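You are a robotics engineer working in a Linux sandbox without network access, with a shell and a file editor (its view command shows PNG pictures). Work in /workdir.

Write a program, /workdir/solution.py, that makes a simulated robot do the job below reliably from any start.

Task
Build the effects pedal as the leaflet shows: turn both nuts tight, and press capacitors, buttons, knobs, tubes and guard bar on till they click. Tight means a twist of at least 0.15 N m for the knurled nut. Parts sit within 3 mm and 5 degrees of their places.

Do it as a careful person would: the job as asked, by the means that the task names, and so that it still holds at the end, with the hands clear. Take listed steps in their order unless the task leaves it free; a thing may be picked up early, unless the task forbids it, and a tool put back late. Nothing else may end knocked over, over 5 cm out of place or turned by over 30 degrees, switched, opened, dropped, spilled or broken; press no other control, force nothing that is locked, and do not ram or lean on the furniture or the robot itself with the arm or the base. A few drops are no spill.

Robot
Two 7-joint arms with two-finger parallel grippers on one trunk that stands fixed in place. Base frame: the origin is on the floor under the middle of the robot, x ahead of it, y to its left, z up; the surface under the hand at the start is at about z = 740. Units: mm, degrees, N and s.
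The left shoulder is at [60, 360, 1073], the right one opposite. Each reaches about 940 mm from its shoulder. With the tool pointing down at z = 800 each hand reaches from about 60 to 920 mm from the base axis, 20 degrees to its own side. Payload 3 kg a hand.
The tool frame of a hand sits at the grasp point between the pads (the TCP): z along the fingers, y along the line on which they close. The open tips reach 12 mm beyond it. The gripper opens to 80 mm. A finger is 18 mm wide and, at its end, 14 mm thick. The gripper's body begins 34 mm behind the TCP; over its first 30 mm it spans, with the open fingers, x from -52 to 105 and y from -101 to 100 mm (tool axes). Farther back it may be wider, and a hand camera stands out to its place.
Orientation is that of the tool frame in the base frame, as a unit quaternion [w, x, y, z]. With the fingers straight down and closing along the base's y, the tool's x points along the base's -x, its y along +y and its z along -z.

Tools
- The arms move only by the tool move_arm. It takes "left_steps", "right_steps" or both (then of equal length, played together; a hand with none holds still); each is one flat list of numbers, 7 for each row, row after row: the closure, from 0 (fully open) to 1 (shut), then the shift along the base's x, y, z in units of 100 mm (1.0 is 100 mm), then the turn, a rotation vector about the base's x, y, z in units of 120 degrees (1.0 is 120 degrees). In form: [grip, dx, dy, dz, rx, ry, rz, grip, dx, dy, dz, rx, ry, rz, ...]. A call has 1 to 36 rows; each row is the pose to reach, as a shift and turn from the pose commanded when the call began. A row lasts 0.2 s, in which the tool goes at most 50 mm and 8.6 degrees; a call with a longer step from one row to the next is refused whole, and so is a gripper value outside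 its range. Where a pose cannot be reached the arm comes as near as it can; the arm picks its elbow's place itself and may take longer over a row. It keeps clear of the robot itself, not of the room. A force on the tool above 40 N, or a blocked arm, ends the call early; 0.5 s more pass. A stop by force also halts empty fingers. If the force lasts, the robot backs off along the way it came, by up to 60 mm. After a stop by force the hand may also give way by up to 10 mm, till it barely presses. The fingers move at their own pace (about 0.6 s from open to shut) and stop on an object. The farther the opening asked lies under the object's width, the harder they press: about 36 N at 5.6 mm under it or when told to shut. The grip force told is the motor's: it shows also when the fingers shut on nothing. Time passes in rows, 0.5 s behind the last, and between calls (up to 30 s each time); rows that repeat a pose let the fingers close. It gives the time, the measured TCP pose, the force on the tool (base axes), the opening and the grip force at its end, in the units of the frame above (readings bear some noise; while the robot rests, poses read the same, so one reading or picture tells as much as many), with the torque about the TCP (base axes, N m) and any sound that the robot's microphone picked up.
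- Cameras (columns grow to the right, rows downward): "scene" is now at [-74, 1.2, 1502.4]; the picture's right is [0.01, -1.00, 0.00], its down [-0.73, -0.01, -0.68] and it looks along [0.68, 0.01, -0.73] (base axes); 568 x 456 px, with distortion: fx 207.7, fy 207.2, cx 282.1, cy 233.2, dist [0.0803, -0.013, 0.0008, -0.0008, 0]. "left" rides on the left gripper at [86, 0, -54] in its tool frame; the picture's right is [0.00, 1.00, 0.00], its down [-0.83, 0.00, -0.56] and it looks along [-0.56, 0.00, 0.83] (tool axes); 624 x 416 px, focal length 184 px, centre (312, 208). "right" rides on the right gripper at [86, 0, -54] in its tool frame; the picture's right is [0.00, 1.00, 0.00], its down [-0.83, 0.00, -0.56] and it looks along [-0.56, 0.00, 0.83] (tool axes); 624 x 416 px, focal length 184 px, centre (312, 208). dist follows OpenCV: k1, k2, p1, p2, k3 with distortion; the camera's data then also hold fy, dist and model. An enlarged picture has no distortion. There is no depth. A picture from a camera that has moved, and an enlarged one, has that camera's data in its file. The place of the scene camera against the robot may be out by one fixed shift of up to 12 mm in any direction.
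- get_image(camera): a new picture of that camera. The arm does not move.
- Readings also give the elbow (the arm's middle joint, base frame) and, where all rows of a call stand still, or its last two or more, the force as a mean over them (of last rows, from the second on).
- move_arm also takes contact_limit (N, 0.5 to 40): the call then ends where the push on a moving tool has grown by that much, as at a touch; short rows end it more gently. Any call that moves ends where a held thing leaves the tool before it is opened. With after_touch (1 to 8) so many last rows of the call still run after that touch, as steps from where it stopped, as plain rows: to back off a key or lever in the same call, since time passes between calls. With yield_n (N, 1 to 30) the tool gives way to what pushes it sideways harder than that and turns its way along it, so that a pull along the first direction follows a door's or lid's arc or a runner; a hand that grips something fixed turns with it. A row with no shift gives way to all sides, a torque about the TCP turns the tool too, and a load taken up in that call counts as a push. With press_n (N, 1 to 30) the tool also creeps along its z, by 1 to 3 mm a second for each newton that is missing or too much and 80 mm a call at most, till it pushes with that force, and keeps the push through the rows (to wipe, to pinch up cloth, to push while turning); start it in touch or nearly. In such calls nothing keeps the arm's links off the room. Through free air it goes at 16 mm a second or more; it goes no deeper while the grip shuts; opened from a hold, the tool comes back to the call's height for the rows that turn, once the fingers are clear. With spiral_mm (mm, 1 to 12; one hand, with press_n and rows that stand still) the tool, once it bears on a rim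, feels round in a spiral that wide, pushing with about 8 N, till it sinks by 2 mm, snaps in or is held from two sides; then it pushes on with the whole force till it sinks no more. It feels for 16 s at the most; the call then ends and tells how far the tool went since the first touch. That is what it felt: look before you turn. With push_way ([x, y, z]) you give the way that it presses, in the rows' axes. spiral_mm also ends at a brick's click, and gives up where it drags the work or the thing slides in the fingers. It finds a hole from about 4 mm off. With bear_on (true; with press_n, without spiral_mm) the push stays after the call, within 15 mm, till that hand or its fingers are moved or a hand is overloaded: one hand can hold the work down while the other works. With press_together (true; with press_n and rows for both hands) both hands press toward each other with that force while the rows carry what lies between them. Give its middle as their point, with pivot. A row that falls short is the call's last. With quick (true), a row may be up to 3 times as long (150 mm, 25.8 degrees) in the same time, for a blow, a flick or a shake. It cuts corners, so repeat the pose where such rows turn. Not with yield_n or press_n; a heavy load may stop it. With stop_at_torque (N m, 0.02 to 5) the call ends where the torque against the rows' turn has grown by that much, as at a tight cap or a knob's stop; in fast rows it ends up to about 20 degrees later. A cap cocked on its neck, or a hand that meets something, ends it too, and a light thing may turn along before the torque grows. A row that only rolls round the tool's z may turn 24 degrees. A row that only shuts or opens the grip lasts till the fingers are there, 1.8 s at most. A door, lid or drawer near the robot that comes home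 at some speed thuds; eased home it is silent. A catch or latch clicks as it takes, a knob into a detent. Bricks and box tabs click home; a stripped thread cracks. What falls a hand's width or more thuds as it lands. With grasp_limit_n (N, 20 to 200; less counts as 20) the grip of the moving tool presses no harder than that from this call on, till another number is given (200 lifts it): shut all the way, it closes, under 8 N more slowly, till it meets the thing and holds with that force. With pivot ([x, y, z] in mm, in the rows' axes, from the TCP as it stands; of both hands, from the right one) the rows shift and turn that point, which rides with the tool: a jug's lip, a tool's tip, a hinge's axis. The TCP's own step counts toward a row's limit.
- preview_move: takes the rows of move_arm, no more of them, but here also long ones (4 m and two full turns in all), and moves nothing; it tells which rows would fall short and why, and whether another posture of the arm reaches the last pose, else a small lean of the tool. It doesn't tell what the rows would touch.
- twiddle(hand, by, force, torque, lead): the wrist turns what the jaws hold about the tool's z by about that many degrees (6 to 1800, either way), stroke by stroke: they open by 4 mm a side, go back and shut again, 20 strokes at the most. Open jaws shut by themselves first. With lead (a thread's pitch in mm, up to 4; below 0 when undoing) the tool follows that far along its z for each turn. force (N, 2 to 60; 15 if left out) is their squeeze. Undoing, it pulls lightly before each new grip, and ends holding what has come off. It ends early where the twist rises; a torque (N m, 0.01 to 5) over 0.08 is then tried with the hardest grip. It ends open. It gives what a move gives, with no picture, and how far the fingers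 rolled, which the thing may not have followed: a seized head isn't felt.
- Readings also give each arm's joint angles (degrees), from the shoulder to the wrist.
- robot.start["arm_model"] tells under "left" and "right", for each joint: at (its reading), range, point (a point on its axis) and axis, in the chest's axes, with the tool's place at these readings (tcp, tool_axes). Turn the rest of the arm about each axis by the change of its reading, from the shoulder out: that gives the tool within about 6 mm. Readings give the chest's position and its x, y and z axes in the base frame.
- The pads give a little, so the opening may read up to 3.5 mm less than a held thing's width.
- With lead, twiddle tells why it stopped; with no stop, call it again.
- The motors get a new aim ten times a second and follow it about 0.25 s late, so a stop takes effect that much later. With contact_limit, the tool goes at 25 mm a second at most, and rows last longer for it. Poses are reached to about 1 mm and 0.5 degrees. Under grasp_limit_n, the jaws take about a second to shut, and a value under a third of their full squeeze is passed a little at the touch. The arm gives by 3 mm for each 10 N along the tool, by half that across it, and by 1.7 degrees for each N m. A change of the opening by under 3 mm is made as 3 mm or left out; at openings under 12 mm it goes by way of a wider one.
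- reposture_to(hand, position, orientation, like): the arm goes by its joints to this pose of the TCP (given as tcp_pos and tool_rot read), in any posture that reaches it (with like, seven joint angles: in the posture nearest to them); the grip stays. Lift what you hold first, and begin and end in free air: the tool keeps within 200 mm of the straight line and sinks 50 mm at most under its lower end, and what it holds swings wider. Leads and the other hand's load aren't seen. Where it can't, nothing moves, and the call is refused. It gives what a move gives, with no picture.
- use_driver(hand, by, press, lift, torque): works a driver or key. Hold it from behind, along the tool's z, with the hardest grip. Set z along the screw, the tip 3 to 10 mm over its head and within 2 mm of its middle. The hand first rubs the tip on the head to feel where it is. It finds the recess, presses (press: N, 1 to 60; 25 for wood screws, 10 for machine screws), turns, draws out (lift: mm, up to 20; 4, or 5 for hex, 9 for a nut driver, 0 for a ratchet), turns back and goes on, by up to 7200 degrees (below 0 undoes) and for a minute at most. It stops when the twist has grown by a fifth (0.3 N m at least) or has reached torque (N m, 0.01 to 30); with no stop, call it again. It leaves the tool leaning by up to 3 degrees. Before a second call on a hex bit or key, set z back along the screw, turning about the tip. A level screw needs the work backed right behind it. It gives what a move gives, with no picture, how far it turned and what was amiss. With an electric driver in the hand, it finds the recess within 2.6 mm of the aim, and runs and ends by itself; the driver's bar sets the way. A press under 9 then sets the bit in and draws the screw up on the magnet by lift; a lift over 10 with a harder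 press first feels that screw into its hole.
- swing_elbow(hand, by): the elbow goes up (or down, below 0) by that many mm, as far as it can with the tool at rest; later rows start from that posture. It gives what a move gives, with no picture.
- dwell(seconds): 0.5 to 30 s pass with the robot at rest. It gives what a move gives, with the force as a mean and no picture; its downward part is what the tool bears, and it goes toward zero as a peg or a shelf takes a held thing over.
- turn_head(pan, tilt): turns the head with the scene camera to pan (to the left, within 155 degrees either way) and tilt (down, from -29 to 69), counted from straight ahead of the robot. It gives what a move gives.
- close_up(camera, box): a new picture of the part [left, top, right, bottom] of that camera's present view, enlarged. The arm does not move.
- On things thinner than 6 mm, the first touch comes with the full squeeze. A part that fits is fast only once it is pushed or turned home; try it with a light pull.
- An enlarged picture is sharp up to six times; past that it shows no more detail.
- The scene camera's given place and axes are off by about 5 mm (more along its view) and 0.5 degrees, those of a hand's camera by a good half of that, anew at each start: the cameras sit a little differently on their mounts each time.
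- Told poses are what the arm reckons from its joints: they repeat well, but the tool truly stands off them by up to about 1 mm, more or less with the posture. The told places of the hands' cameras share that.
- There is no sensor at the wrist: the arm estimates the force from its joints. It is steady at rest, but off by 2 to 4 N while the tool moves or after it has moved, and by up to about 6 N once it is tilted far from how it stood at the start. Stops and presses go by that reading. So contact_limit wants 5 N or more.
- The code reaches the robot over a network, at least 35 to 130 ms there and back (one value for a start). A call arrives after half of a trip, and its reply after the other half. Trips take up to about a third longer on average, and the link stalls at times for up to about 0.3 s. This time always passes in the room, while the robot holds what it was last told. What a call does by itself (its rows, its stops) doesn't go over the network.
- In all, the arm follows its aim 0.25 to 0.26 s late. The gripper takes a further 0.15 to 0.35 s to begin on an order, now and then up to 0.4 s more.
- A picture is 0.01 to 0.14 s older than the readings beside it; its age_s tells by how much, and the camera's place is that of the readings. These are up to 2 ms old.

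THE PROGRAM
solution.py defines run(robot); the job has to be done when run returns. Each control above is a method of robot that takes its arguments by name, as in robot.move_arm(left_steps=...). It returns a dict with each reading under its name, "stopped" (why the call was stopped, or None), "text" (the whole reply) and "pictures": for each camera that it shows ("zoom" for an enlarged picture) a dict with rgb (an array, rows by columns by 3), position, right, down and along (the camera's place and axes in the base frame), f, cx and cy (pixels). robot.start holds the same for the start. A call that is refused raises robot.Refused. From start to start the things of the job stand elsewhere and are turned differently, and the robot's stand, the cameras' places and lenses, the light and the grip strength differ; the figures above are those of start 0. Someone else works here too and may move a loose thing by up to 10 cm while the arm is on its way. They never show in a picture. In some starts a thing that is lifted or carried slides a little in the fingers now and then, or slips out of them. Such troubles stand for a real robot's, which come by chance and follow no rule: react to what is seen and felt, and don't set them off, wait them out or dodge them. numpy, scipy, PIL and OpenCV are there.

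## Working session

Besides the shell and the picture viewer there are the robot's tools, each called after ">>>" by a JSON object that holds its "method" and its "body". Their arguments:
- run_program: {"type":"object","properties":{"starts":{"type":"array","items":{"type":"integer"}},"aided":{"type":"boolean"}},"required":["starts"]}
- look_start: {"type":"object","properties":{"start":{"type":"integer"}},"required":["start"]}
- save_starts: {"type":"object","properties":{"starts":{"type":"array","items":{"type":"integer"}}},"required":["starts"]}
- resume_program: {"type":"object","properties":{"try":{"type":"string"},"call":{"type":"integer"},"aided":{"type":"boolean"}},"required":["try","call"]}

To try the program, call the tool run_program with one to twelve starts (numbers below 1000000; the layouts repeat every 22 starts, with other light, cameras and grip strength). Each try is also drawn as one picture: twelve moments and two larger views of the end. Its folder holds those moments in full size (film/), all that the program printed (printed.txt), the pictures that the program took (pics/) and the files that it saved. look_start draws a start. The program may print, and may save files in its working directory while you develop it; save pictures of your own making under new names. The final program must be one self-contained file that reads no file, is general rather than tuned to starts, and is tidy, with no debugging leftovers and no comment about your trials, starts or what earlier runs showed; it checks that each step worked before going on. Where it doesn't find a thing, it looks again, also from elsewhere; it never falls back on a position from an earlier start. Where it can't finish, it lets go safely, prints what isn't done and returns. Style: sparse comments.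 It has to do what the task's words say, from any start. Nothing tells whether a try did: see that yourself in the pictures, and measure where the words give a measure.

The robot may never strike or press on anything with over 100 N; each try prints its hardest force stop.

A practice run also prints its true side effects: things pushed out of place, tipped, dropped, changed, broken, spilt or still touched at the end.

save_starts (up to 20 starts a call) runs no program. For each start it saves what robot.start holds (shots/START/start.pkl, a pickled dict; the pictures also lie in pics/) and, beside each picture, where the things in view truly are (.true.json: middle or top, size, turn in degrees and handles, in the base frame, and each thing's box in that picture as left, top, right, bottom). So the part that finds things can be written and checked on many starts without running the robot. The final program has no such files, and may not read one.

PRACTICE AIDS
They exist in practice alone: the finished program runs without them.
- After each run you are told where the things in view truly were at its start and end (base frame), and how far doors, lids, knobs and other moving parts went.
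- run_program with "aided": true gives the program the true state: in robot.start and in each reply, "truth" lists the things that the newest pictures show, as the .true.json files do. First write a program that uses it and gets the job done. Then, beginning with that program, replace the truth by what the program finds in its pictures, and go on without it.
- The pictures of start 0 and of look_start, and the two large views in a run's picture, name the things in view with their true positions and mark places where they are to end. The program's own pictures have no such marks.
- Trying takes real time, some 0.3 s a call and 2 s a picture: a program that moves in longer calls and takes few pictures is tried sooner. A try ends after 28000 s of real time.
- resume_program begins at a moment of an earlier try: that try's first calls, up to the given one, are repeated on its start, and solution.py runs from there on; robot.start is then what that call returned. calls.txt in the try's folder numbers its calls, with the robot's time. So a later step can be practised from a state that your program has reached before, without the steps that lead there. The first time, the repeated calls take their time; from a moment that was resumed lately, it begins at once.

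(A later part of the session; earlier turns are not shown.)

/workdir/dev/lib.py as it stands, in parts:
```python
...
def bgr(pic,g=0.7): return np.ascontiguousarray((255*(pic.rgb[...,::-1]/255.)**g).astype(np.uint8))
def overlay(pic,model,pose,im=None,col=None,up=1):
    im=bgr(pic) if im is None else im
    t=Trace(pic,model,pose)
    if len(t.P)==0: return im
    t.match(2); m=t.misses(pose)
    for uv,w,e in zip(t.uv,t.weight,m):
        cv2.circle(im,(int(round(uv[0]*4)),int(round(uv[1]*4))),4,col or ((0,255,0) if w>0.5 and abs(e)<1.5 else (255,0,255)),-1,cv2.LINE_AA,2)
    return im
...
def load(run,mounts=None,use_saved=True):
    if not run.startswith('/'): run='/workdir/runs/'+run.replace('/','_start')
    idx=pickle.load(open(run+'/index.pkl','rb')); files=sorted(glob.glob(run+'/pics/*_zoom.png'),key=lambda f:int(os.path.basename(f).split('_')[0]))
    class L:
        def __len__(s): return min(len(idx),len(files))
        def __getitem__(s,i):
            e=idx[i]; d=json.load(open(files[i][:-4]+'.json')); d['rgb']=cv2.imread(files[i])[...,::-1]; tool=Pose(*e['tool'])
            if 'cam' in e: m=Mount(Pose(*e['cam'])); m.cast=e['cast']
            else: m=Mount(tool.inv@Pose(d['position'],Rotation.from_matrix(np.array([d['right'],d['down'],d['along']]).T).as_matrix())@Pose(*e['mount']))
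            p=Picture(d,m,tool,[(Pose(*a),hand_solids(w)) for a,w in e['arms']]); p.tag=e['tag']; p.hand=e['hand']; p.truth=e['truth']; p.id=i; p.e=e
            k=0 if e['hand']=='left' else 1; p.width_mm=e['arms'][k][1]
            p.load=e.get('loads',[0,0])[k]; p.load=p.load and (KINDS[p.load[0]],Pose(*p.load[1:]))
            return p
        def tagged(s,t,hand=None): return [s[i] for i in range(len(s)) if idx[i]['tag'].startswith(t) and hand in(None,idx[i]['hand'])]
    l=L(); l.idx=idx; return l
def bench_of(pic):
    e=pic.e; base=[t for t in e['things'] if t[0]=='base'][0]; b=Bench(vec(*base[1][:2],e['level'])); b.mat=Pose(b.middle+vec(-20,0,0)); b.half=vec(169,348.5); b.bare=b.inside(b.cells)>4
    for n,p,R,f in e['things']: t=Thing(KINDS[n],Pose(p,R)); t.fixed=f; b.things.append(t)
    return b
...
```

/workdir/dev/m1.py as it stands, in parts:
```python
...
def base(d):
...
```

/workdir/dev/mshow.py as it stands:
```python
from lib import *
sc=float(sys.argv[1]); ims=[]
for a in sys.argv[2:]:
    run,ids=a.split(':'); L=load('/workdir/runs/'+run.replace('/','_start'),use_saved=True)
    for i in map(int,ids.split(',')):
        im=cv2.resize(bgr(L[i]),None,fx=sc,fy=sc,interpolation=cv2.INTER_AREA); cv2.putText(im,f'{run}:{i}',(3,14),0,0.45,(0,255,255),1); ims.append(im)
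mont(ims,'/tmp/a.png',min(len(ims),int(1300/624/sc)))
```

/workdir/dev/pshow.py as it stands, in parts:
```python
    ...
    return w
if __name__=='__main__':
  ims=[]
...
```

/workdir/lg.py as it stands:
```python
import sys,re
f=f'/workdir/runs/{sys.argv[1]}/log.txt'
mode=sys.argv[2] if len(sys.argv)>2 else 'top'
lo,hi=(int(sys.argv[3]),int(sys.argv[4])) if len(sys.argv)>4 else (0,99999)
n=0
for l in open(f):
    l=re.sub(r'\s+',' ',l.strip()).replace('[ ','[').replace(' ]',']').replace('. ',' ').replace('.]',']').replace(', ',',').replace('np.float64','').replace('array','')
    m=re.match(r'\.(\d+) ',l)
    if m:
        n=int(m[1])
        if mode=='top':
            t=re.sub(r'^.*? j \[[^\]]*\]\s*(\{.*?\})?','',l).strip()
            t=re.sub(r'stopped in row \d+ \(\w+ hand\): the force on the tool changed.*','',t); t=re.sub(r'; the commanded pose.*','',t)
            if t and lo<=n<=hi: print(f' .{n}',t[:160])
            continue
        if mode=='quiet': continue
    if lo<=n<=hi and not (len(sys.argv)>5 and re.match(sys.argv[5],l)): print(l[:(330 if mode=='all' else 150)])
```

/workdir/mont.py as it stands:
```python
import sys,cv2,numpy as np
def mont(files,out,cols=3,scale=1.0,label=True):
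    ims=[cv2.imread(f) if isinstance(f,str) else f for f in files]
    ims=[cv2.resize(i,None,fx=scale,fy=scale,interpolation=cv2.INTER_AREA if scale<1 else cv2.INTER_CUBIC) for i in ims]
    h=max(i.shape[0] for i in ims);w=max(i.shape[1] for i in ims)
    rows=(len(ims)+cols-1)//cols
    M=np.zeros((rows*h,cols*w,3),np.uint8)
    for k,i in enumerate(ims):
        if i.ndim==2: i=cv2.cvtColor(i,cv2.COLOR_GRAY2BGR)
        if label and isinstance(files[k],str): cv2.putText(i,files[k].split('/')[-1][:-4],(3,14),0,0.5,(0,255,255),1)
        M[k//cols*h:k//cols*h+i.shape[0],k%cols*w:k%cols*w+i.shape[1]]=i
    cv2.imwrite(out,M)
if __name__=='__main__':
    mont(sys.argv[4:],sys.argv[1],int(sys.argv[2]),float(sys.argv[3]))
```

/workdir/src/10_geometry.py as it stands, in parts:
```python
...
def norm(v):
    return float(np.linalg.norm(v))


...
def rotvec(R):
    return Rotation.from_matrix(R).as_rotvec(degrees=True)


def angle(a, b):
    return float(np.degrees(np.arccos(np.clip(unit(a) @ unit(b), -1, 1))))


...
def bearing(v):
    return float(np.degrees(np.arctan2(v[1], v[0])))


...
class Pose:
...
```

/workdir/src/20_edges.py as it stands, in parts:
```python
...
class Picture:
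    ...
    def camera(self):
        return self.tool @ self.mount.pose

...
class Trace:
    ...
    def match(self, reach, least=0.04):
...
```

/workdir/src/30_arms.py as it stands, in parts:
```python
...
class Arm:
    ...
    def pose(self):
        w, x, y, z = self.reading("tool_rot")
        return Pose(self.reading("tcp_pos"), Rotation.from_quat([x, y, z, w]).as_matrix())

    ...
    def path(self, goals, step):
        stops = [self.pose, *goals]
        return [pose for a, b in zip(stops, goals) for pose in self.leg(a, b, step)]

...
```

View /tmp/a.png

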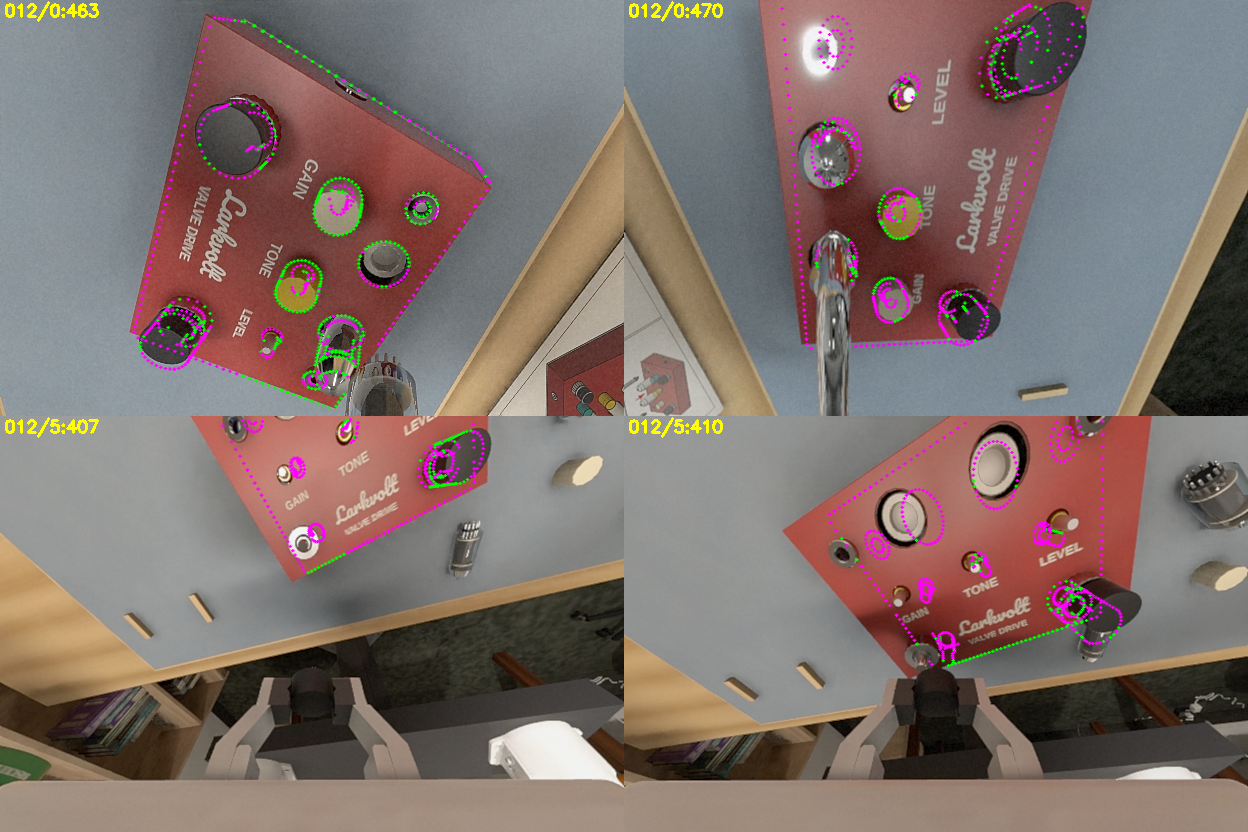

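```bash
cd /workdir/dev; cat > /tmp/t.py <<'E'
from lib import *
for r,ids in (('012/5',(57,61,96,255,262,399,403,407,410)),('012/0',(64,72,380,430,455,463,467,470))):
    L=load(r)
    for i in ids:
        p=L[i]; b=bench_of(p); base=b.of(BASE)[0]
        print(r,i,p.hand,'level',round(b.level,1),'base',base.pose.p,rotvec(base.pose.R),[(t['name'][:9],t['centre'],t['yaw'],t['tilt']) for t in p.truth if t['name'] in('pedal base','pedal cover')])
E
PYTHONPATH=. python /tmp/t.py
```

```text
Traceback (most recent call last):
  File "/tmp/t.py", line 1, in <module>
    from lib import *
  File "/workdir/dev/lib.py", line 3, in <module>
    from mont import mont
  File "/workdir/mont.py", line 1, in <module>
    import sys,cv2,numpy as np
ModuleNotFoundError: No module named 'cv2'
```

```bash
cd /workdir/dev; cp /tmp/t.py t.py; python t.py
```

```text
012/5 57 left level 749.5 base [703.38 -11.15 749.21] [-0.02 -0.03  1.56] [('pedal cov', [703.0, -11.0, 778.0], -89.0, 0), ('pedal bas', [703.0, -10.0, 783.0], -89.0, 0)]
012/5 61 left level 749.5 base [702.89  -9.88 749.65] [ 0.03 -0.    1.21] [('pedal cov', [706.0, -10.0, 778.0], -84.0, 0), ('pedal bas', [706.0, -9.0, 783.0], -85.0, 0)]
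012/5 96 right level 749.5 base [705.16  -8.64 749.15] [0.08 0.04 5.59] [('pedal cov', [706.0, -10.0, 778.0], -84.0, 0), ('pedal bas', [706.0, -9.0, 783.0], -85.0, 0)]
012/5 255 right level 749.5 base [689.76 -10.91 749.19] [ 0.05  0.03 11.33] [('pedal cov', [691.0, -12.0, 778.0], -79.0, 0), ('pedal bas', [691.0, -11.0, 783.0], -79.0, 0)]
012/5 262 left level 749.5 base [690.13 -12.14 749.1 ] [ 0.03  0.03 10.88] [('pedal cov', [691.0, -13.0, 778.0], -79.0, 0), ('pedal bas', [690.0, -12.0, 783.0], -79.0, 0)]
012/5 399 right level 749.5 base [690.1  -13.53 749.5 ] [-0.01  0.04 10.52] [('pedal cov', [691.0, -13.0, 778.0], -79.0, 0), ('pedal bas', [690.0, -12.0, 783.0], -79.0, 0)]
012/5 403 right level 749.5 base [690.68 -15.3  749.46] [ 0.01  0.02 10.58] [('pedal cov', [691.0, -13.0, 778.0], -79.0, 0), ('pedal bas', [690.0, -12.0, 783.0], -79.0, 0)]
012/5 407 right level 749.5 base [690.44 -16.27 749.47] [ 0.02  0.02 10.85] [('pedal cov', [691.0, -13.0, 778.0], -79.0, 0), ('pedal bas', [690.0, -12.0, 783.0], -79.0, 0)]
012/5 410 right level 749.5 base [689.89 -16.9  749.61] [-0.01  0.02 11.05] [('pedal cov', [691.0, -13.0, 778.0], -79.0, 0), ('pedal bas', [690.0, -12.0, 783.0], -79.0, 0)]
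012/0 64 right level 749.3 base [656.44 -60.68 749.68] [-0.07 -0.01 -0.14] [('pedal cov', [655.0, -62.0, 778.0], -90.0, 0), ('pedal bas', [655.0, -61.0, 783.0], -90.0, 0)]
012/0 72 right level 749.3 base [655.5  -61.72 749.69] [-0.01  0.02 -0.61] [('pedal cov', [667.0, -61.0, 778.0], -100.0, 0), ('pedal bas', [667.0, -60.0, 783.0], -100.0, 0)]
012/0 380 right level 749.3 base [666.93 -61.13 749.21] [ -0.04   0.01 -10.47] [('pedal cov', [667.0, -61.0, 778.0], -100.0, 0)]
012/0 430 right level 749.3 base [667.74 -60.41 749.9 ] [  0.06  -0.02 -10.44] [('pedal cov', [668.0, -61.0, 778.0], -100.0, 0)]
012/0 455 right level 749.3 base [667.29 -61.03 749.21] [ -0.03   0.   -10.28] [('pedal cov', [668.0, -61.0, 778.0], -100.0, 0), ('pedal bas', [667.0, -60.0, 783.0], -100.0, 0)]
012/0 463 left level 749.3 base [667.29 -61.03 749.21] [ -0.03   0.   -10.28] [('pedal cov', [668.0, -61.0, 778.0], -100.0, 0), ('pedal bas', [667.0, -60.0, 783.0], -100.0, 0)]
012/0 467 left level 749.3 base [667.03 -60.68 748.88] [  0.04  -0.05 -11.3 ] [('pedal cov', [668.0, -61.0, 778.0], -100.0, 0), ('pedal bas', [668.0, -60.0, 783.0], -100.0, 0)]
012/0 470 right level 749.3 base [667.03 -60.68 748.88] [  0.04  -0.05 -11.3 ] [('pedal cov', [668.0, -61.0, 778.0], -100.0, 0), ('pedal bas', [668.0, -60.0, 783.0], -100.0, 0)]
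```

```bash
cd /workdir/dev; cat > t.py <<'E'
from lib import *
for r,ids in (('012/5',(255,399,403,407,410)),('012/0',(64,380,455,463,467,470))):
    L=load(r); run='/workdir/runs/'+r.replace('/','_start')
    files=sorted(glob.glob(run+'/pics/*_zoom.png'),key=lambda f:int(os.path.basename(f).split('_')[0])); print(len(files),len(L.idx))
    for i in ids:
        p=L[i]; d=json.load(open(files[i][:-4]+'.json'))
        print(r,i,os.path.basename(files[i]),p.e['n'],p.camera.p,np.array(d['position']),d['f'],d['cx'],d['cy'],p.rgb.shape,p.camera.axis,d['along'])
        print([(t[0][:6],t[1].round(1),rotvec(t[2]).round(1),np.linalg.det(t[2]).round(3)) for t in p.e['things'] if t[0] in('cover','base')])
E
python t.py
```

```text
415 415
012/5 255 664_zoom.png 615 [669.37 -95.23 929.58] [670.  -94.7 927.7] 392.2 453.6 292.1 (416, 624, 3) [-0.11  0.55 -0.83] [-0.1093, 0.5531, -0.826]
[('base', array([689.8, -10.9, 749.2]), array([ 0.1,  0. , 11.3]), np.float64(1.0)), ('cover', array([690.9, -11.1, 755.4]), array([ 0. , -0.1, 11.4]), np.float64(1.0))]
012/5 399 916_zoom.png 861 [ 672.34 -109.97  928.44] [ 672.4 -108.9  926.6] 331.6 456.1 374.6 (416, 624, 3) [-0.15  0.79 -0.6 ] [-0.1526, 0.7916, -0.5916]
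[('base', array([690.1, -13.5, 749.5]), array([-0. ,  0. , 10.5]), np.float64(0.993)), ('cover', array([690.8, -13.5, 755.7]), array([-0. , -0.1, 10.7]), np.float64(0.993))]
012/5 403 928_zoom.png 873 [ 683.35 -167.62  906.72] [ 683.7 -166.8  904.9] 491.1 464.0 292.0 (416, 624, 3) [-0.15  0.79 -0.6 ] [-0.1506, 0.7892, -0.5954]
[('base', array([690.7, -15.3, 749.5]), array([ 0. ,  0. , 10.6]), np.float64(0.973)), ('cover', array([691.3, -15.3, 755.7]), array([ 0. , -0.2, 10.8]), np.float64(0.973))]
012/5 407 943_zoom.png 887 [670.41  17.09 960.94] [670.7  17.7 958.8] 184.2 312.0 208.0 (416, 624, 3) [-0.53  0.16 -0.83] [-0.5382, 0.1633, -0.8268]
[('base', array([690.4, -16.3, 749.5]), array([ 0. ,  0. , 10.8]), np.float64(0.947)), ('cover', array([691.1, -16.2, 755.8]), array([ 0. , -0.2, 11.1]), np.float64(0.947))]
012/5 410 947_zoom.png 891 [729.35  -0.09 899.98] [729.8   0.4 897.9] 184.2 312.0 208.0 (416, 624, 3) [-0.54  0.14 -0.83] [-0.5432, 0.1428, -0.8273]
[('base', array([689.9, -16.9, 749.6]), array([-0. ,  0. , 11.1]), np.float64(0.897)), ('cover', array([690.5, -16.9, 756. ]), array([-0. , -0.2, 11.3]), np.float64(0.897))]
489 489
012/0 64 281_zoom.png 243 [533.91 -82.25 933.25] [538.2 -83.9 929.2] 425.6 166.4 250.8 (416, 624, 3) [ 0.54 -0.19 -0.82] [0.5399, -0.1932, -0.8192]
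[('base', array([656.4, -60.7, 749.7]), array([-0.1, -0. , -0.1]), np.float64(1.0)), ('cover', array([656.8, -60.5, 756. ]), array([ 0. ,  0.1, -0. ]), np.float64(1.0))]
012/0 380 804_zoom.png 751 [ 655.17 -289.42 1067.96] [ 659.2 -290.  1063.7] 491.1 -5.3 412.0 (416, 624, 3) [ 0.55  0.   -0.83] [0.5583, -0.0021, -0.8297]
[('base', array([666.9, -61.1, 749.2]), array([ -0. ,   0. , -10.5]), np.float64(1.0)), ('cover', array([667.1, -61. , 755.5]), array([  0. ,   0.1, -10.3]), np.float64(1.0))]
012/0 455 1018_zoom.png 961 [ 500.34 -229.8  1117.  ] [ 504.6 -230.3 1112.8] 851.2 557.0 240.4 (416, 624, 3) [ 0.55  0.   -0.83] [0.5613, -0.0022, -0.8276]
[('base', array([667.3, -61. , 749.2]), array([ -0. ,   0. , -10.3]), np.float64(0.995)), ('cover', array([667.8, -60.9, 755.5]), array([ 0.1,  0.1, -9.9]), np.float64(0.995))]
012/0 463 1067_zoom.png 1009 [684.27  42.18 967.85] [683.4  38.1 964.2] 394.9 388.1 307.7 (416, 624, 3) [ 0.18 -0.53 -0.83] [0.1747, -0.533, -0.8279]
[('base', array([667.3, -61. , 749.2]), array([ -0. ,   0. , -10.3]), np.float64(0.995)), ('cover', array([667.8, -60.9, 755.5]), array([ 0.1,  0.1, -9.9]), np.float64(0.995))]
012/0 467 1080_zoom.png 1022 [685.17  42.57 930.92] [683.9  38.3 927.4] 334.0 382.7 263.3 (416, 624, 3) [ 0.17 -0.53 -0.83] [0.165, -0.5356, -0.8282]
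[('base', array([667. , -60.7, 748.9]), array([  0. ,  -0. , -11.3]), np.float64(0.982)), ('cover', array([667.6, -60.6, 755.2]), array([  0.1,   0. , -10.9]), np.float64(0.982))]
012/0 470 1095_zoom.png 1037 [699.24 -97.35 963.71] [700.9 -93.8 959.5] 306.4 211.3 346.1 (416, 624, 3) [ 0.11  0.55 -0.83] [0.1155, 0.5559, -0.8232]
[('base', array([667. , -60.7, 748.9]), array([  0. ,  -0. , -11.3]), np.float64(0.982)), ('cover', array([667.6, -60.6, 755.2]), array([  0.1,   0. , -10.9]), np.float64(0.982))]
```

```bash
cd /workdir; for s in 1; do echo "=== $s"; python lg.py 012_start$s top 0 9999 '^(stock|see|marks|load|lower|pressed|pick|nut above|handover|member|pedal|pads|level|find)' | grep -v -E "heard: snap|fingers rolled" | cut -c1-150; done
```

```text
=== 1
PLAN circuit board [499.4 285.2 758.3] ('left',0.9,80) t 69.2
DONE circuit board TRUE d [0.3 0.4 19.3] tilt 0 yaw -90.0 t 99.3
PLAN transformer [507 154.5 760.8] ('left',4.1,40) t 102.7
SLID 0.92 0.74 [-0.6 0 4.2 0 -0.6 0]
 .77 the left tool went since the first touch: [-4.2,-0.5,0.0] stopped in row 4 (left hand): it sank and bears again,or is held from two sides
SPIRAL [-3.7 -0.3 -0.2] False
DONE transformer TRUE d [-0.7 -0.3 -0.6] tilt 0 yaw -90.0 t 142.2
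PLAN capacitor [417.8 -180.7 756] ('right',1.0,(24.0)) t 149.2
 .121 the left tool went since the first touch: [-6.5,-0.7,-3.6] stopped in row 4 (left hand): it sank and bears again,or is held from two sides
SPIRAL [-5.9 -0.9 1] False
DONE capacitor TRUE d [-0.1 0.6 -0.6] tilt 0 yaw -72.0 t 217.3
PLAN capacitor [442.1 294.6 756] ('left',4.2,(24.0)) t 221.7
 .138 heard: thud stopped in row 22 (left hand): the held thing left the tool
TROUBLE the capacitor slipped out of the left hand
PLAN capacitor [590.7 -173 756] None t 266.6
CARRY capacitor ('right',1.7,30,0) to [475.1 0.2 756.1]
PLAN capacitor [475.4 0.9 755.9] ('right',1.1,(24.0)) t 300.9
 .185 heard: thud stopped in row 17 (right hand): the held thing left the tool
TROUBLE the capacitor slipped out of the right hand
PLAN capacitor [590.4 -65.2 756.1] None t 354.9
CARRY capacitor ('left',1.9,(19.0),0) to [460.1 45.2 756.1]
 .221 stopped in row 1 (left hand): the force on the tool passed its limit at 40 N (the readings are from after the stop)
PLAN capacitor [460.2 44.4 756] ('left',1.1,(24.0)) t 388.8
DONE capacitor TRUE d [0.1 -0.5 -0.2] tilt 0 yaw -110.0 t 437.6
PLAN cover [631.4 332.8 749.9] ('left',1.1,34) t 444.1
DONE cover TRUE d [0.8 0.2 22.2] tilt 0 yaw -92.0 t 475.9
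PLAN nut [476.9 -160.4 754.1] ('right',1.7,34) t 486.7
DONE nut TRUE d [0.6 0.1 0] tilt 0 yaw -129.0 t 695.4
PLAN nut [483.8 -69.6 754.2] ('left',2.1,34) t 698.1
DONE nut TRUE d [0.3 -0.4 0] tilt 0 yaw 112.0 t 961.5
PLAN button [716.9 -59.4 756.6] ('right',0.2,33.0) t 964.0
SPIRAL [-1.4 0 -1.2] True
DONE button TRUE d [0.1 -0.4 -1.4] tilt 0 yaw -58.0 t 1004.9
PLAN button [397.5 -56.9 752.1] None t 1019.0
CARRY button ('right',0.6,(33.0),0) to [535.1 -89.8 760.6]
PLAN button [535.3 -90.5 760.5] ('right',0.4,(33.0)) t 1048.6
SPIRAL [-1.3 -0.4 -0.7] True
DONE button TRUE d [-0.8 -0.9 -1.6] tilt 0 yaw -88.0 t 1105.1
PLAN cream knob [707.1 84.7 757.7] ('left',0.6,29.0) t 1107.6
DONE cream knob TRUE d [0.7 0.3 -1] tilt 0 yaw 100.0 t 1136.5
PLAN yellow knob [627.7 -203.1 757.6] ('right',0.4,29.0) t 1143.2
DONE yellow knob TRUE d [0.2 0.6 -1.1] tilt 0 yaw -78.0 t 1173.2
PLAN teal knob [626.7 -61 757.5] ('right',1.4,29.0) t 1176.8
DONE teal knob TRUE d [-0.5 0.8 -0.9] tilt 0 yaw -72.0 t 1211.3
PLAN tube [511.5 80.2 759.4] None t 1217.9
CARRY tube None to None
TROUBLE there is no way to take the tube
PLAN tube [740.3 -114.6 759.3] None t 1232.3
CARRY tube ('right',1.7,(30.6),13) to [535.1 -104.8 759.4]
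PLAN tube [534.8 -105 759.2] ('right',0.3,(30.6)) t 1261.0
DONE tube TRUE d [0.2 0 1.4] tilt 0 yaw -164.0 t 1324.8
PLAN tube [511.3 79.5 759.5] None t 1328.0
CARRY tube None to None
TROUBLE there is no way to take the tube
PLAN tube [511.3 79.6 759.5] None t 1340.5
CARRY tube None to None
TROUBLE there is no way to take the tube
PLAN tube [511.2 79.4 759.5] None t 1353.2
CARRY tube None to None
TROUBLE there is no way to take the tube
PLAN tube [511.3 79.6 759.5] None t 1365.7
CARRY tube None to None
TROUBLE there is no way to take the tube
PLAN tube [511.4 79.2 759.6] None t 1377.3
CARRY tube None to None
TROUBLE there is no way to take the tube
PLAN tube [511.4 79.3 759.5] None t 1390.1
CARRY tube None to None
TROUBLE there is no way to take the tube
PLAN tube [511.2 79.3 759.5] None t 1402.5
CARRY tube None to None
TROUBLE there is no way to take the tube
PLAN tube [511.3 79.2 759.5] None t 1415.1
CARRY tube None to None
TROUBLE there is no way to take the tube
PLAN tube [511.4 79.2 759.6] None t 1427.7
CARRY tube None to None
TROUBLE there is no way to take the tube
GAVE UP tube
PLAN guard bar [689.6 -189.7 752.2] ('right',0.8,22) t 1445.3
 .632 stopped in row 5 (right hand): the held thing left the tool
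TROUBLE the guard bar slipped out of the right hand
TROUBLE no guard bar has been found
TROUBLE no guard bar has been found
TROUBLE no guard bar has been found
TROUBLE no guard bar has been found
TROUBLE no guard bar has been found
TROUBLE no guard bar has been found
TROUBLE no guard bar has been found
GAVE UP guard bar
```

```bash
cd /workdir; for s in 13 10; do echo "=== $s"; python lg.py 012_start$s top 0 9999 '^(stock|see|marks|load|lower|pressed|pick|nut above|handover|member|pedal|pads|level|find)' | grep -v -E "heard: snap|fingers rolled" | cut -c1-130 | awk '!s[substr($0,1,24)]++'; done
```

```text
=== 13
CLEAR tube [861 -57 759.8] None
CARRY tube ('right',8.6,(30.6),25) to [624.2 40.4 759.8]
TROUBLE the tube is not where it was seen
PLAN circuit board [653.7 142.1 750.5] ('left',3.2,80) t 103.6
DONE circuit board TRUE d [0.4 -0.4 19.3] tilt 0 yaw -90.0 t 140.2
PLAN transformer [681.3 -206.3 761] ('right',4.6,40) t 147.5
DONE transformer TRUE d [-0 -0 -1.1] tilt 0 yaw -90.0 t 175.0
PLAN capacitor [752.7 108.7 756.4] None t 180.0
CARRY capacitor ('left',2.4,30,1) to [624.2 10.4 756.5]
PLAN capacitor [625.2 10.2 756.2] ('left',3.7,(24.0)) t 213.1
 .154 the right tool went since the first touch: [-4.6,-5.1,-3.9] stopped in row 4 (right hand): it sank and bears again,or is hel
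SPIRAL [-3.8 -4.9 1] False
PRESS HOME [1.7 0.5 -0.4] True
DONE capacitor TRUE d [0 0 -0.9] tilt 0 yaw 124.0 t 292.8
PLAN capacitor [588.2 -94.9 756.3] ('right',6.4,(24.0)) t 295.8
DONE capacitor TRUE d [-0.5 0.4 -1] tilt 0 yaw -126.0 t 352.4
PLAN cover [785.8 276.6 749.7] ('left',7.5,34) t 357.0
DONE cover TRUE d [0.3 -0 22.2] tilt 0 yaw -92.0 t 395.3
PLAN nut [888.2 -134.2 754.4] None t 406.0
CARRY nut ('right',7.0,34,23) to [624.2 25.4 754.5]
PLAN nut [623.6 26.6 754.6] ('left',1.9,34) t 430.9
 .265 stopped in row 5 (left hand): the held thing left the tool
TROUBLE the nut slipped out of the left hand
PLAN nut [623.4 26.9 754.5] ('left',1.9,34) t 467.8
DONE nut TRUE d [-0.1 -0.1 -0.3] tilt 0 yaw -152.0 t 687.4
PLAN nut [876.1 -298.5 754.5] None t 695.6
CARRY nut ('right',5.2,34,12) to [624.2 25.4 754.5]
PLAN nut [623.7 25.2 754.5] ('right',2.0,34) t 726.3
DONE nut TRUE d [0.2 0.3 -0.4] tilt 0 yaw -120.0 t 953.8
PLAN button [568.9 -2.5 756.9] ('right',0.1,33.0) t 956.1
DONE button TRUE d [0.2 0.5 -2] tilt 0 yaw -55.0 t 985.1
PLAN button [756.3 -234.1 756.8] ('right',0.3,33.0) t 989.1
DONE button TRUE d [-0.2 0.1 -2.1] tilt 0 yaw -134.0 t 1019.7
PLAN cream knob [551.3 -160 750] None t 1024.8
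CARRY cream knob ('right',0.5,(29.000000000054985),0) to [624.2 -4.6 759]
PLAN cream knob [623.9 -4.2 759] ('right',1.8,(29.0)) t 1051.1
DONE cream knob TRUE d [-0.9 0.6 -1.3] tilt 0 yaw 36.0 t 1112.0
PLAN yellow knob [711.6 -256.5 757.9] ('right',1.2,29.0) t 1119.1
DONE yellow knob TRUE d [-0.9 0.8 -1.3] tilt 0 yaw -73.0 t 1149.6
PLAN teal knob [645.4 -127.1 757.9] ('right',0.3,29.0) t 1154.7
SPIRAL [-1.5 1.2 -0.6] True
DONE teal knob TRUE d [-1 0.5 -1.7] tilt 0 yaw -60.0 t 1189.0
PLAN tube [866.9 12 759.8] None t 1194.0
CARRY tube None to None
TROUBLE there is no way to take the tube
PLAN tube [786.9 -125 759.5] None t 1197.4
CARRY tube ('right',6.8,(43.89046080141163),11) to [624.2 10.4 759.8]
TROUBLE the tube has moved
PLAN tube [867.3 12.7 759.8] None t 1205.7
PLAN tube [786.8 -124.8 759.5] None t 1209.0
PLAN tube [867.3 12.3 759.8] None t 1237.8
PLAN tube [786.8 -124.7 759.4] None t 1241.0
PLAN tube [787 -125 759.5] None t 1273.2
PLAN tube [867 12.3 759.8] None t 1301.8
PLAN tube [786.9 -124.7 759.5] None t 1305.0
PLAN tube [867.3 12.4 759.8] None t 1314.1
PLAN tube [786.9 -124.8 759.4] None t 1317.5
GAVE UP tube
PLAN guard bar [840.1 -240.3 752.6] ('right',2.8,22) t 1326.4
DONE guard bar TRUE d [-0 0.8 33.2] tilt 0 yaw -91.0 t 1358.2
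=== 10
CLEAR cream knob [861.1 156.9 757.7] None
CARRY cream knob ('left',3.9,29.0,24) to [639.4 20.7 757.7]
PLAN circuit board [606 186.1 750.4] ('left',2.1,80) t 93.2
DONE circuit board TRUE d [0 1.2 19.3] tilt 0 yaw -90.0 t 122.3
PLAN transformer [756.8 224.1 760.9] ('left',4.5,40) t 126.7
DONE transformer TRUE d [-0.7 0.1 -1.1] tilt 0 yaw -89.0 t 154.8
PLAN capacitor [658.9 89.8 756.1] None t 157.3
CARRY capacitor ('left',2.0,30,0) to [609.4 -99.3 756.2]
PLAN capacitor [609.7 -99.9 756.2] ('right',0.9,(24.0)) t 188.8
SPIRAL [-1.7 -1 0.5] True
DONE capacitor TRUE d [-1 -1 -0.2] tilt 0 yaw -108.0 t 255.4
PLAN capacitor [891.8 -89.7 756] None t 263.6
CARRY capacitor None to None
TROUBLE there is no way to take the capacitor
PLAN capacitor [891.6 -90.5 755.9] None t 265.2
PLAN capacitor [892 -90.3 756] None t 268.3
PLAN capacitor [892.2 -89.9 756] None t 271.8
PLAN capacitor [892 -90 756] None t 273.5
PLAN capacitor [891.8 -90.2 756] None t 275.1
PLAN capacitor [891.9 -90 756] None t 278.4
GAVE UP capacitor
PLAN cover [821.4 341.1 749.2] ('left',5.4,34) t 285.0
DONE cover TRUE d [-2.2 -0.6 22.3] tilt 0 yaw -89.0 t 325.1
PLAN nut [729.7 -53.1 754.3] ('right',1.2,34) t 330.0
DONE nut TRUE d [-0.1 -0.3 -0.1] tilt 0 yaw -152.0 t 528.5
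PLAN nut [566.9 51.6 754.2] ('left',1.6,34) t 533.5
 .271 the left tool went since the first touch: [-2.3,-1.8,-5.6] stopped in row 4 (left hand): it sank and bears again,or is held 
SPIRAL [-2.1 -1.6 6.4] False
DONE nut TRUE d [-1.1 -1 -0.3] tilt 0 yaw -47.0 t 748.2
PLAN button [622.6 71.6 756.8] ('left',0.3,33.0) t 751.1
SPIRAL [-0.7 -1.5 -1.4] True
DONE button TRUE d [-0.9 -0.8 -2.2] tilt 0 yaw 109.0 t 783.0
PLAN button [627.8 -41.3 756.7] ('left',0.1,33.0) t 785.4
SPIRAL [-0.7 -0.6 -0.6] True
DONE button TRUE d [-1.4 -1.4 -1.8] tilt 0 yaw -23.0 t 815.5
PLAN cream knob [639.8 22 757.8] ('left',0.5,29.0) t 820.0
SPIRAL [-1.7 -0.8 -0.4] True
DONE cream knob TRUE d [-2.6 -1.7 -1] tilt 0 yaw 133.0 t 852.1
PLAN yellow knob [809.2 -101.5 757.6] ('right',4.9,29.0) t 861.5
tight route -1.0 7.9
SPIRAL [-0.9 -3.2 0.2] True
DONE yellow knob TRUE d [-0.3 -0 -0.6] tilt 0 yaw -128.0 t 900.8
PLAN teal knob [545.9 -109.3 749.8] None t 907.0
CARRY teal knob ('right',0.5,(29.000000000054985),0) to [654.4 -9.3 758.7]
PLAN teal knob [654 -8.3 758.4] ('right',2.1,(29.0)) t 934.9
SPIRAL [-0.2 -2.5 -1] True
DONE teal knob TRUE d [-1 -1 -1.4] tilt 0 yaw -95.0 t 998.9
PLAN tube [579.3 -23.2 759.5] ('right',1.0,(30.6)) t 1001.4
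 .497 the left tool went since the first touch: [-1.5,-1.4,-5.3] stopped in row 4 (left hand): it sank and bears again,or is held 
SPIRAL [-0.8 -1.6 1.1] False
DONE tube TRUE d [-0.3 -1.6 1.1] tilt 0 yaw -161.0 t 1071.2
PLAN tube [659.1 -151 759.3] ('right',4.7,(25.6)) t 1078.2
 .543 the left tool went since the first touch: [-2.8,-0.7,-5.4] stopped in row 4 (left hand): it sank and bears again,or is held 
SPIRAL [-2.2 -0.9 1] False
DONE tube TRUE d [-1.2 -1.4 1] tilt 0 yaw 94.0 t 1142.1
PLAN guard bar [839.9 -139.5 752.2] ('right',6.3,22) t 1156.8
DONE guard bar TRUE d [0.7 -0.1 33.7] tilt 0 yaw -88.0 t 1191.0
```

```bash
cd /workdir; python lg.py 012_start1 all 206 226 | cut -c1-230; echo; python lg.py 012_start13 all 258 266 | cut -c1-230;  echo; python lg.py 012_start1 all 625 633 | cut -c1-230
```

```text
.206 move r [549.4,-559.4,969.4] F [2.2,0.5,-1.8] w 80.0 j [-39,4,17,129,-1,46,-20]
.207 move l [589.8,-65.4,805.3] F [-0.6,-0.5,1.2] w 19.5 j [13,48,29,93,-30,46,-33]
see capacitor [68] 0.89 [590.4 -67.4 756] [0 -2.2 -0.1 0.6 0 0] tilt 90.63 TRUE d [0.6 1.4 -0] tilt 90 yaw 0.0
.209 move l [591.1,-67.3,804.3] F [-0.1,0.3,1.2] w 19.5 j [14,48,28,93,-30,46,-33]
.210 move l [589.8,-67.3,779.3] F [0.3,0.2,1.0] w 19.5 j [15,51,27,92,-32,44,-32]
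.211 move l [590.6,-67.4,778.7] F [-0.5,-1.0,0.9] w 19.5 j [15,51,27,92,-31,44,-32]
.212 move l [590.2,-67.8,779.8] F [0.0,-1.2,1.5] w 19.5 j [15,51,27,92,-31,44,-32]
.213 move l [590.8,-67.6,762.6] F [0.3,-0.4,1.8] w 19.5 j [16,53,26,91,-32,43,-32] {'contact_limit': 7}
pick capacitor left short -0.14 [-0.4 0.1 0.1 -0.1 0.1 0.1]
.214 move l [590.9,-67.6,762.6] F [0.4,-0.4,2.0] w 12.8 j [16,53,26,91,-32,43,-32]
.215 move l [590.6,-67.6,772.8] F [0.8,-1.3,0.0] w 12.8 j [15,52,27,92,-31,44,-32]
.216 move l [590.2,-67.6,804.3] F [0.2,-0.8,0.4] w 12.8 j [14,48,28,93,-30,46,-33]
.217 move l [460.6,45.5,804.6] F [-0.3,-1.2,0.3] w 12.8 j [3,26,31,133,-31,26,-29]
load 69 capacitor 0.87 0.5 [0.2 0.1 -0.5 0 0 -0] TRUE d [0.3 1.2 -0.5] tilt 89 yaw -4.0
.219 move l [459.7,44.9,774.3] F [0.4,-0.3,1.2] w 12.8 j [7,31,26,132,-36,23,-25]
.220 move l [459.5,44.3,762.6] F [0.6,-0.6,4.0] w 12.8 j [8,32,25,131,-37,22,-24] {'contact_limit': 7}
.221 move l [459.2,44.7,761.2] F [0.5,0.1,1.5] w 21.8 j [8,33,25,131,-37,22,-25] stopped in row 1 (left hand): the force on the tool passed its limit at 40 N (the readings are from after the stop); the commanded pose is now the me
.222 move l [459.2,44.3,803.3] F [-0.2,-1.5,0.3] w 21.8 j [3,27,31,133,-31,26,-29]
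.223 move l [450.1,61.1,797.5] F [1.0,-1.4,1.2] w 80.0 j [9,24,24,137,-26,22,-3]
see capacitor [70] 0.94 [460.2 44.4 756] [0.6 -0.2 -0.5 0.2 0 0.6] tilt 89.85 TRUE d [-0.2 0.6 0] tilt 90 yaw 0.0
marks 1.0
PLAN capacitor [460.2 44.4 756] ('left',1.1,(24.0)) t 388.8
.225 move l [459.7,53.8,804.7] F [-0.2,0.2,0.8] w 24.3 j [3,25,30,134,-31,26,-29]
see capacitor [71] 0.95 [459.6 44.2 755.9] [-0.6 -0.1 -0.1 0.7 0 -0.7] tilt 89.18 TRUE d [0.4 0.8 0.1] tilt 90 yaw 0.0

.258 move l [624.1,25.6,806.7] F [0.0,0.2,-0.2] w 33.8 j [26,39,4,102,-4,38,-11]
.259 move l [624.2,25.9,776.0] F [0.5,-0.8,0.3] w 33.8 j [27,43,3,100,-5,36,-11]
.260 move l [624.5,26.3,775.5] F [1.0,-0.6,0.4] w 33.8 j [26,43,3,100,-5,36,-11]
.261 move l [624.6,25.4,775.5] F [1.1,-0.3,0.3] w 33.8 j [26,43,4,101,-4,35,-11]
.262 move l [624.8,25.7,764.8] F [0.9,-0.2,0.6] w 33.8 j [27,44,3,100,-5,35,-11] {'contact_limit': 7}
pick nut left short 0.29 [-0.5 0.1 -0.3 -0 0 -0.2]
.263 move l [624.7,25.8,764.8] F [1.0,-0.4,0.6] w 22.7 j [27,44,3,100,-5,35,-11]
.264 move l [624.2,25.6,774.6] F [0.6,-1.0,-0.3] w 22.7 j [27,43,3,100,-5,35,-11]
.265 move l [624.8,26.6,805.9] F [0.7,-1.6,-0.6] w 0.0 j [28,39,2,102,-3,38,-12] stopped in row 5 (left hand): the held thing left the tool; the commanded pose is now the measured one
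TROUBLE the nut slipped out of the left hand
.266 move l [734.9,23.3,894.6] F [0.4,-0.1,-0.6] w 79.6 j [22,48,5,71,-4,60,-31]
pedal [74] 0.69 1.0 [1.4 -0.1 0 0 0 0.1] z -0.08

.625 move r [690.3,-189.9,856.0] F [0.2,-1.3,0.3] w 21.6 j [-11,38,29,102,-25,45,-59]
.626 move r [689.4,-188.8,832.4] F [0.4,-0.4,0.2] w 21.6 j [-10,40,28,102,-26,43,-58]
.627 move r [690.6,-189.2,830.9] F [0.0,-0.8,-0.1] w 21.6 j [-10,40,28,102,-26,42,-58]
.628 move r [689.2,-189.9,831.4] F [0.0,-0.9,0.4] w 21.6 j [-10,40,28,102,-26,43,-58]
.629 move r [690.4,-189.2,814.4] F [1.0,-0.4,1.2] w 21.6 j [-9,42,27,101,-27,42,-57] {'contact_limit': 7}
pick guard bar right short 0.1 [-0.5 -0.1 -0.1 -0 -0.1 0.2]
.630 move r [690.4,-189.3,814.4] F [1.3,-0.5,1.2] w 6.7 j [-9,42,27,101,-27,42,-57]
.631 move r [689.9,-189.1,824.4] F [1.0,-1.2,-1.3] w 6.7 j [-10,41,27,102,-27,43,-58]
.632 move r [690.1,-189.4,856.8] F [-0.4,0.2,0.6] w 0.0 j [-11,38,29,102,-25,45,-59] stopped in row 5 (right hand): the held thing left the tool; the commanded pose is now the measured one
TROUBLE the guard bar slipped out of the right hand
.633 move r [590.5,3.3,898.8] F [0.0,-0.9,-1.2] w 79.7 j [5,32,31,105,-22,48,-31]
pedal [166] 0.66 1.0 [0.3 0 -0.1 0 -0.1 0.4] z 0.05
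```

```bash
cd /workdir; grep -h -B3 -E "TROUBLE the tube (has|is not)" runs/012_start{0,9,13}/log.txt | grep -E "^see|TROUBLE" | cut -c1-170 | head -40;  grep -h "^see tube" runs/012_start*/log.txt | awk '{print $4}' | sort | uniq -c | head -0
```

```text
see tube [444] 0.68 [ 694.5 -276.6  764.2] [-10.1  -2.2   4.6  -7.3  20.8   2.6] tilt 113.47 TRUE d [11.5  2.6 -5.2] tilt 92 yaw 110.0
TROUBLE the tube has moved
see tube [446] 0.34 [ 704.7 -274.9  759.8] [ 0.3 -0.2  0.3  0.   0.   0. ] tilt 91.68 TRUE d [ 1.3  0.9 -0.8] tilt 92 yaw 110.0
TROUBLE the tube is not where it was seen
see tube [265] 0.39 [534.8 129.  760.1] [  1.2  -6.1   0.   -0.1   0.  -15.7] tilt 90.11 TRUE d [ 0.2  1.  16.9] tilt 0 yaw -13.0
TROUBLE the tube is not where it was seen
see tube [276] 0.9 [534.7 128.7 776.5] [ 1.1 -5.6 16.4 85.8 24.8  0. ] tilt 179.65 TRUE d [0.3 1.3 0.5] tilt 0 yaw -13.0
TROUBLE the tube has moved
see tube [278] 0.6 [535.  130.1 776.5] [ -1.5   6.4  16.4 -89.7   1.9   0.4] tilt 179.74 TRUE d [ 0.  -0.1  0.5] tilt 0 yaw -13.0
TROUBLE the tube has moved
see tube [280] 0.32 [534.5 127.9 759.9] [ 1.  -8.4 -0.2  2.3  0.4 -4.8] tilt 92.27 TRUE d [ 0.5  2.1 17.1] tilt 0 yaw -13.0
TROUBLE the tube is not where it was seen
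see tube [304] 0.0 [523.8 129.6 789.1] [-10.    0.   12.3   0.2   0.2  -0. ] tilt 0.0 TRUE d [ 11.2   0.4 -12.1] tilt 0 yaw -14.0
TROUBLE the tube is not where it was seen
see tube [17] 0.03 [860.4 -48.6 776.5] [ -2.4   8.1  16.7  46.6 -75.9   0.1] tilt 179.88 TRUE d [  5.6  60.6 -17.5] tilt 92 yaw -45.0
TROUBLE the tube is not where it was seen
see tube [143] 0.44 [ 783.9 -127.4  760. ] [ -3.1  -2.4   0.5   2.2   1.3 -29.9] tilt 88.52 TRUE d [ 2.1  3.4 -1. ] tilt 92 yaw -136.0
TROUBLE the tube has moved
see tube [146] 0.28 [ 786.8 -124.4  759.7] [ 0.   0.4  0.1 -0.7 -0.6 -0.1] tilt 91.65 TRUE d [-0.8  0.4 -0.7] tilt 92 yaw -136.0
TROUBLE the tube is not where it was seen
see tube [158] 0.28 [ 786.8 -124.6  759.5] [-0.   0.1  0.1 -0.6 -0.6 -0.2] tilt 91.74 TRUE d [-0.8  0.6 -0.5] tilt 92 yaw -136.0
TROUBLE the tube is not where it was seen
see tube [170] 0.38 [ 792.2 -134.1  759.8] [  5.2  -9.1   0.3   0.7   0.4 -10.9] tilt 90.27 TRUE d [-6.2 10.1 -0.8] tilt 92 yaw -136.0
TROUBLE the tube is not where it was seen
see tube [182] 0.52 [ 789.7 -133.6  768.1] [ 2.8 -8.9  8.6 -8.7 -8.4 -1.1] tilt 103.18 TRUE d [-3.7  9.6 -9.1] tilt 92 yaw -136.0
TROUBLE the tube has moved
see tube [185] 0.41 [ 783.7 -127.1  759.8] [ -3.3  -2.3   0.4   1.5   0.5 -30. ] tilt 89.75 TRUE d [ 2.3  3.1 -0.8] tilt 92 yaw -136.0
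TROUBLE the tube has moved
```

```bash
cd /workdir/dev; python mshow.py 0.5 012/0:444,446 012/13:143,146,16,17,170,182 012/9:254,265,278,280
```

```text
(no output)
```

View /tmp/a.png

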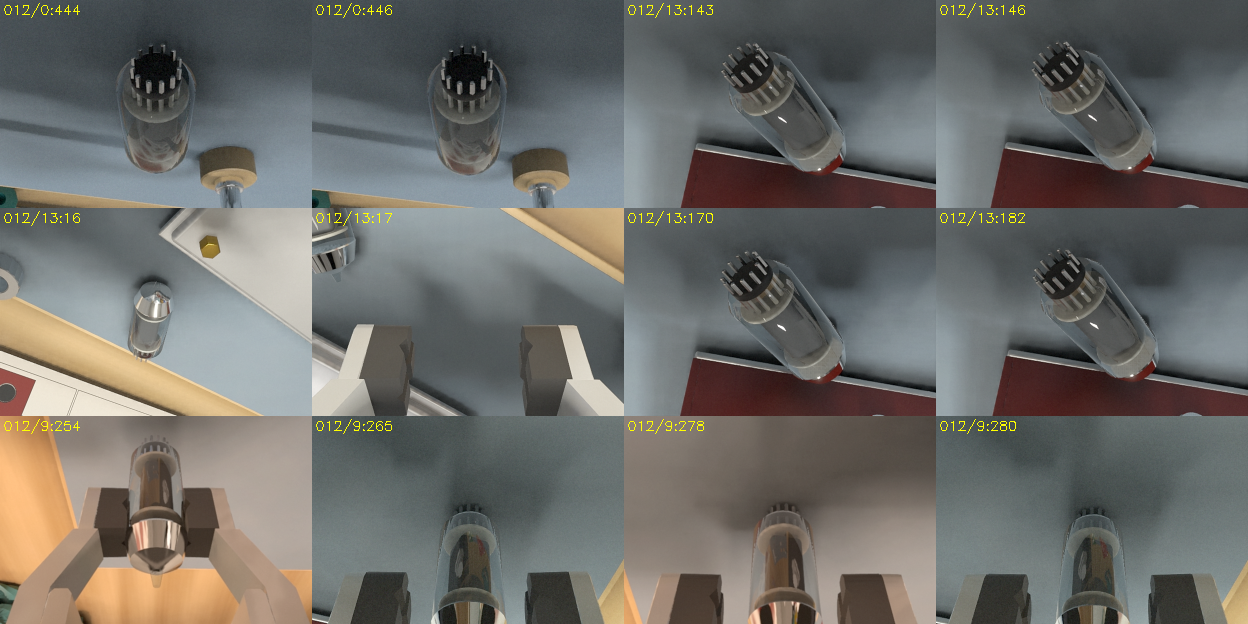

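```bash
cd /workdir/dev; cat > tb.py <<'E'
from lib import *
import re
def tube_set(runs):
    out=[]
    for run in runs:
        L=load(run)
        for l in open('/workdir/runs/'+run.replace('/','_start')+'/log.txt'):
            m=re.match(r'see tube \[([\d, ]+)\] (\S+) \[([^\]]*)\]',l)
            if not m: continue
            ids=[int(v) for v in m[1].split(',')]; p=L[ids[-1]]; near=np.array(m[3].split(),float)
            ts=[t for t in p.truth or [] if 'tube' in t['name']]
            if not ts: continue
            t=min(ts,key=lambda t:norm(np.array(t['centre'])-near))
            pri=min([th for th in p.e['things'] if th[0]=='tube'],key=lambda th:norm(th[1]-near))
            out.append(dict(run=run,ids=ids,score=float(m[2]),true=t,prior=Pose(pri[1],pri[2]),pics=[L[i] for i in ids]))
    return out
if __name__=='__main__':
    D=tube_set(['012/%d'%s for s in (0,1,5,9,10,12,13,14,16,17)])
    print(len(D))
    for d in D: print(d['run'],d['ids'],d['score'],d['true']['centre'],d['true']['tilt'],d['true']['yaw'],'prior',d['prior'].p,round(bearing(d['prior'].axis)),round(angle(d['prior'].axis,Z)), 'view',round(angle(d['pics'][-1].camera.p-d['prior'].p,d['prior'].axis)),round(norm(d['pics'][-1].camera.p-d['prior'].p))) if d['score']<0.62 else 0
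    print(np.percentile([d['score'] for d in D],[10,25,50,75,90])); print(D[0]['true'])
    ims=[]
    for d in D:
        if (d['run'],d['ids'][0]) in (('012/0',446),('012/13',146)): ims.append(overlay(d['pics'][0],TUBE,d['prior'],im=bgr(d['pics'][0],0.55)))
    cv2.imwrite('/tmp/a.png',np.hstack(ims))
E
python tb.py
```

```text
82
012/0 [446] 0.34 [706.0, -274.0, 759.0] 92 110.0 prior [ 704.41 -274.69  759.53] 19 92 view 150 124
012/9 [264] 0.43 [535.0, 130.0, 777.0] 0 -13.0 prior [533.56 129.25 776.9 ] 152 0 view 35 162
012/9 [265] 0.39 [535.0, 130.0, 777.0] 0 -13.0 prior [533.58 135.13 760.12] -77 90 view 133 137
012/9 [275] 0.43 [535.0, 130.0, 777.0] 0 -13.0 prior [534.59 129.33 776.92] 42 0 view 35 163
012/9 [277] 0.41 [535.0, 130.0, 777.0] 0 -13.0 prior [534.73 128.73 776.47] -71 180 view 145 152
012/9 [278] 0.6 [535.0, 130.0, 777.0] 0 -13.0 prior [536.45 123.68 760.1 ] 89 90 view 134 142
012/9 [279] 0.41 [535.0, 130.0, 777.0] 0 -13.0 prior [534.98 130.12 776.53] -151 180 view 144 157
012/9 [280] 0.32 [535.0, 130.0, 777.0] 0 -13.0 prior [533.56 136.28 760.04] -79 90 view 133 137
012/9 [291] 0.53 [535.0, 130.0, 777.0] 0 -14.0 prior [532.57 129.63 776.82] -2 3 view 35 158
012/9 [304] 0.0 [535.0, 130.0, 777.0] 0 -14.0 prior [533.77 129.61 776.79] 129 0 view 35 162
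012/13 [17] 0.03 [866.0, 12.0, 759.0] 92 -45.0 prior [862.78 -56.68 759.85] -148 91 view 114 140
012/13 [143] 0.44 [786.0, -124.0, 759.0] 92 -136.0 prior [ 786.94 -125.    759.49] 134 91 view 130 125
012/13 [146] 0.28 [786.0, -124.0, 759.0] 92 -136.0 prior [ 786.78 -124.84  759.53] 134 91 view 131 125
012/13 [158] 0.28 [786.0, -124.0, 759.0] 92 -136.0 prior [ 786.81 -124.73  759.44] 134 91 view 130 125
012/13 [170] 0.38 [786.0, -124.0, 759.0] 92 -136.0 prior [ 787.01 -125.    759.47] 134 91 view 130 126
012/13 [182] 0.52 [786.0, -124.0, 759.0] 92 -136.0 prior [ 786.9  -124.74  759.54] 134 91 view 130 126
012/13 [185] 0.41 [786.0, -124.0, 759.0] 92 -136.0 prior [ 786.95 -124.82  759.45] 133 91 view 130 125
[0.41 0.85 0.97 1.04 1.08]
{'name': 'amplifier tube', 'centre': [483.0, -105.0, 759.0], 'size': [21.0, 20.0, 57.0], 'yaw': -49.0, 'tilt': 92, 'foot_top_z': [746.0, 772.0]}
```

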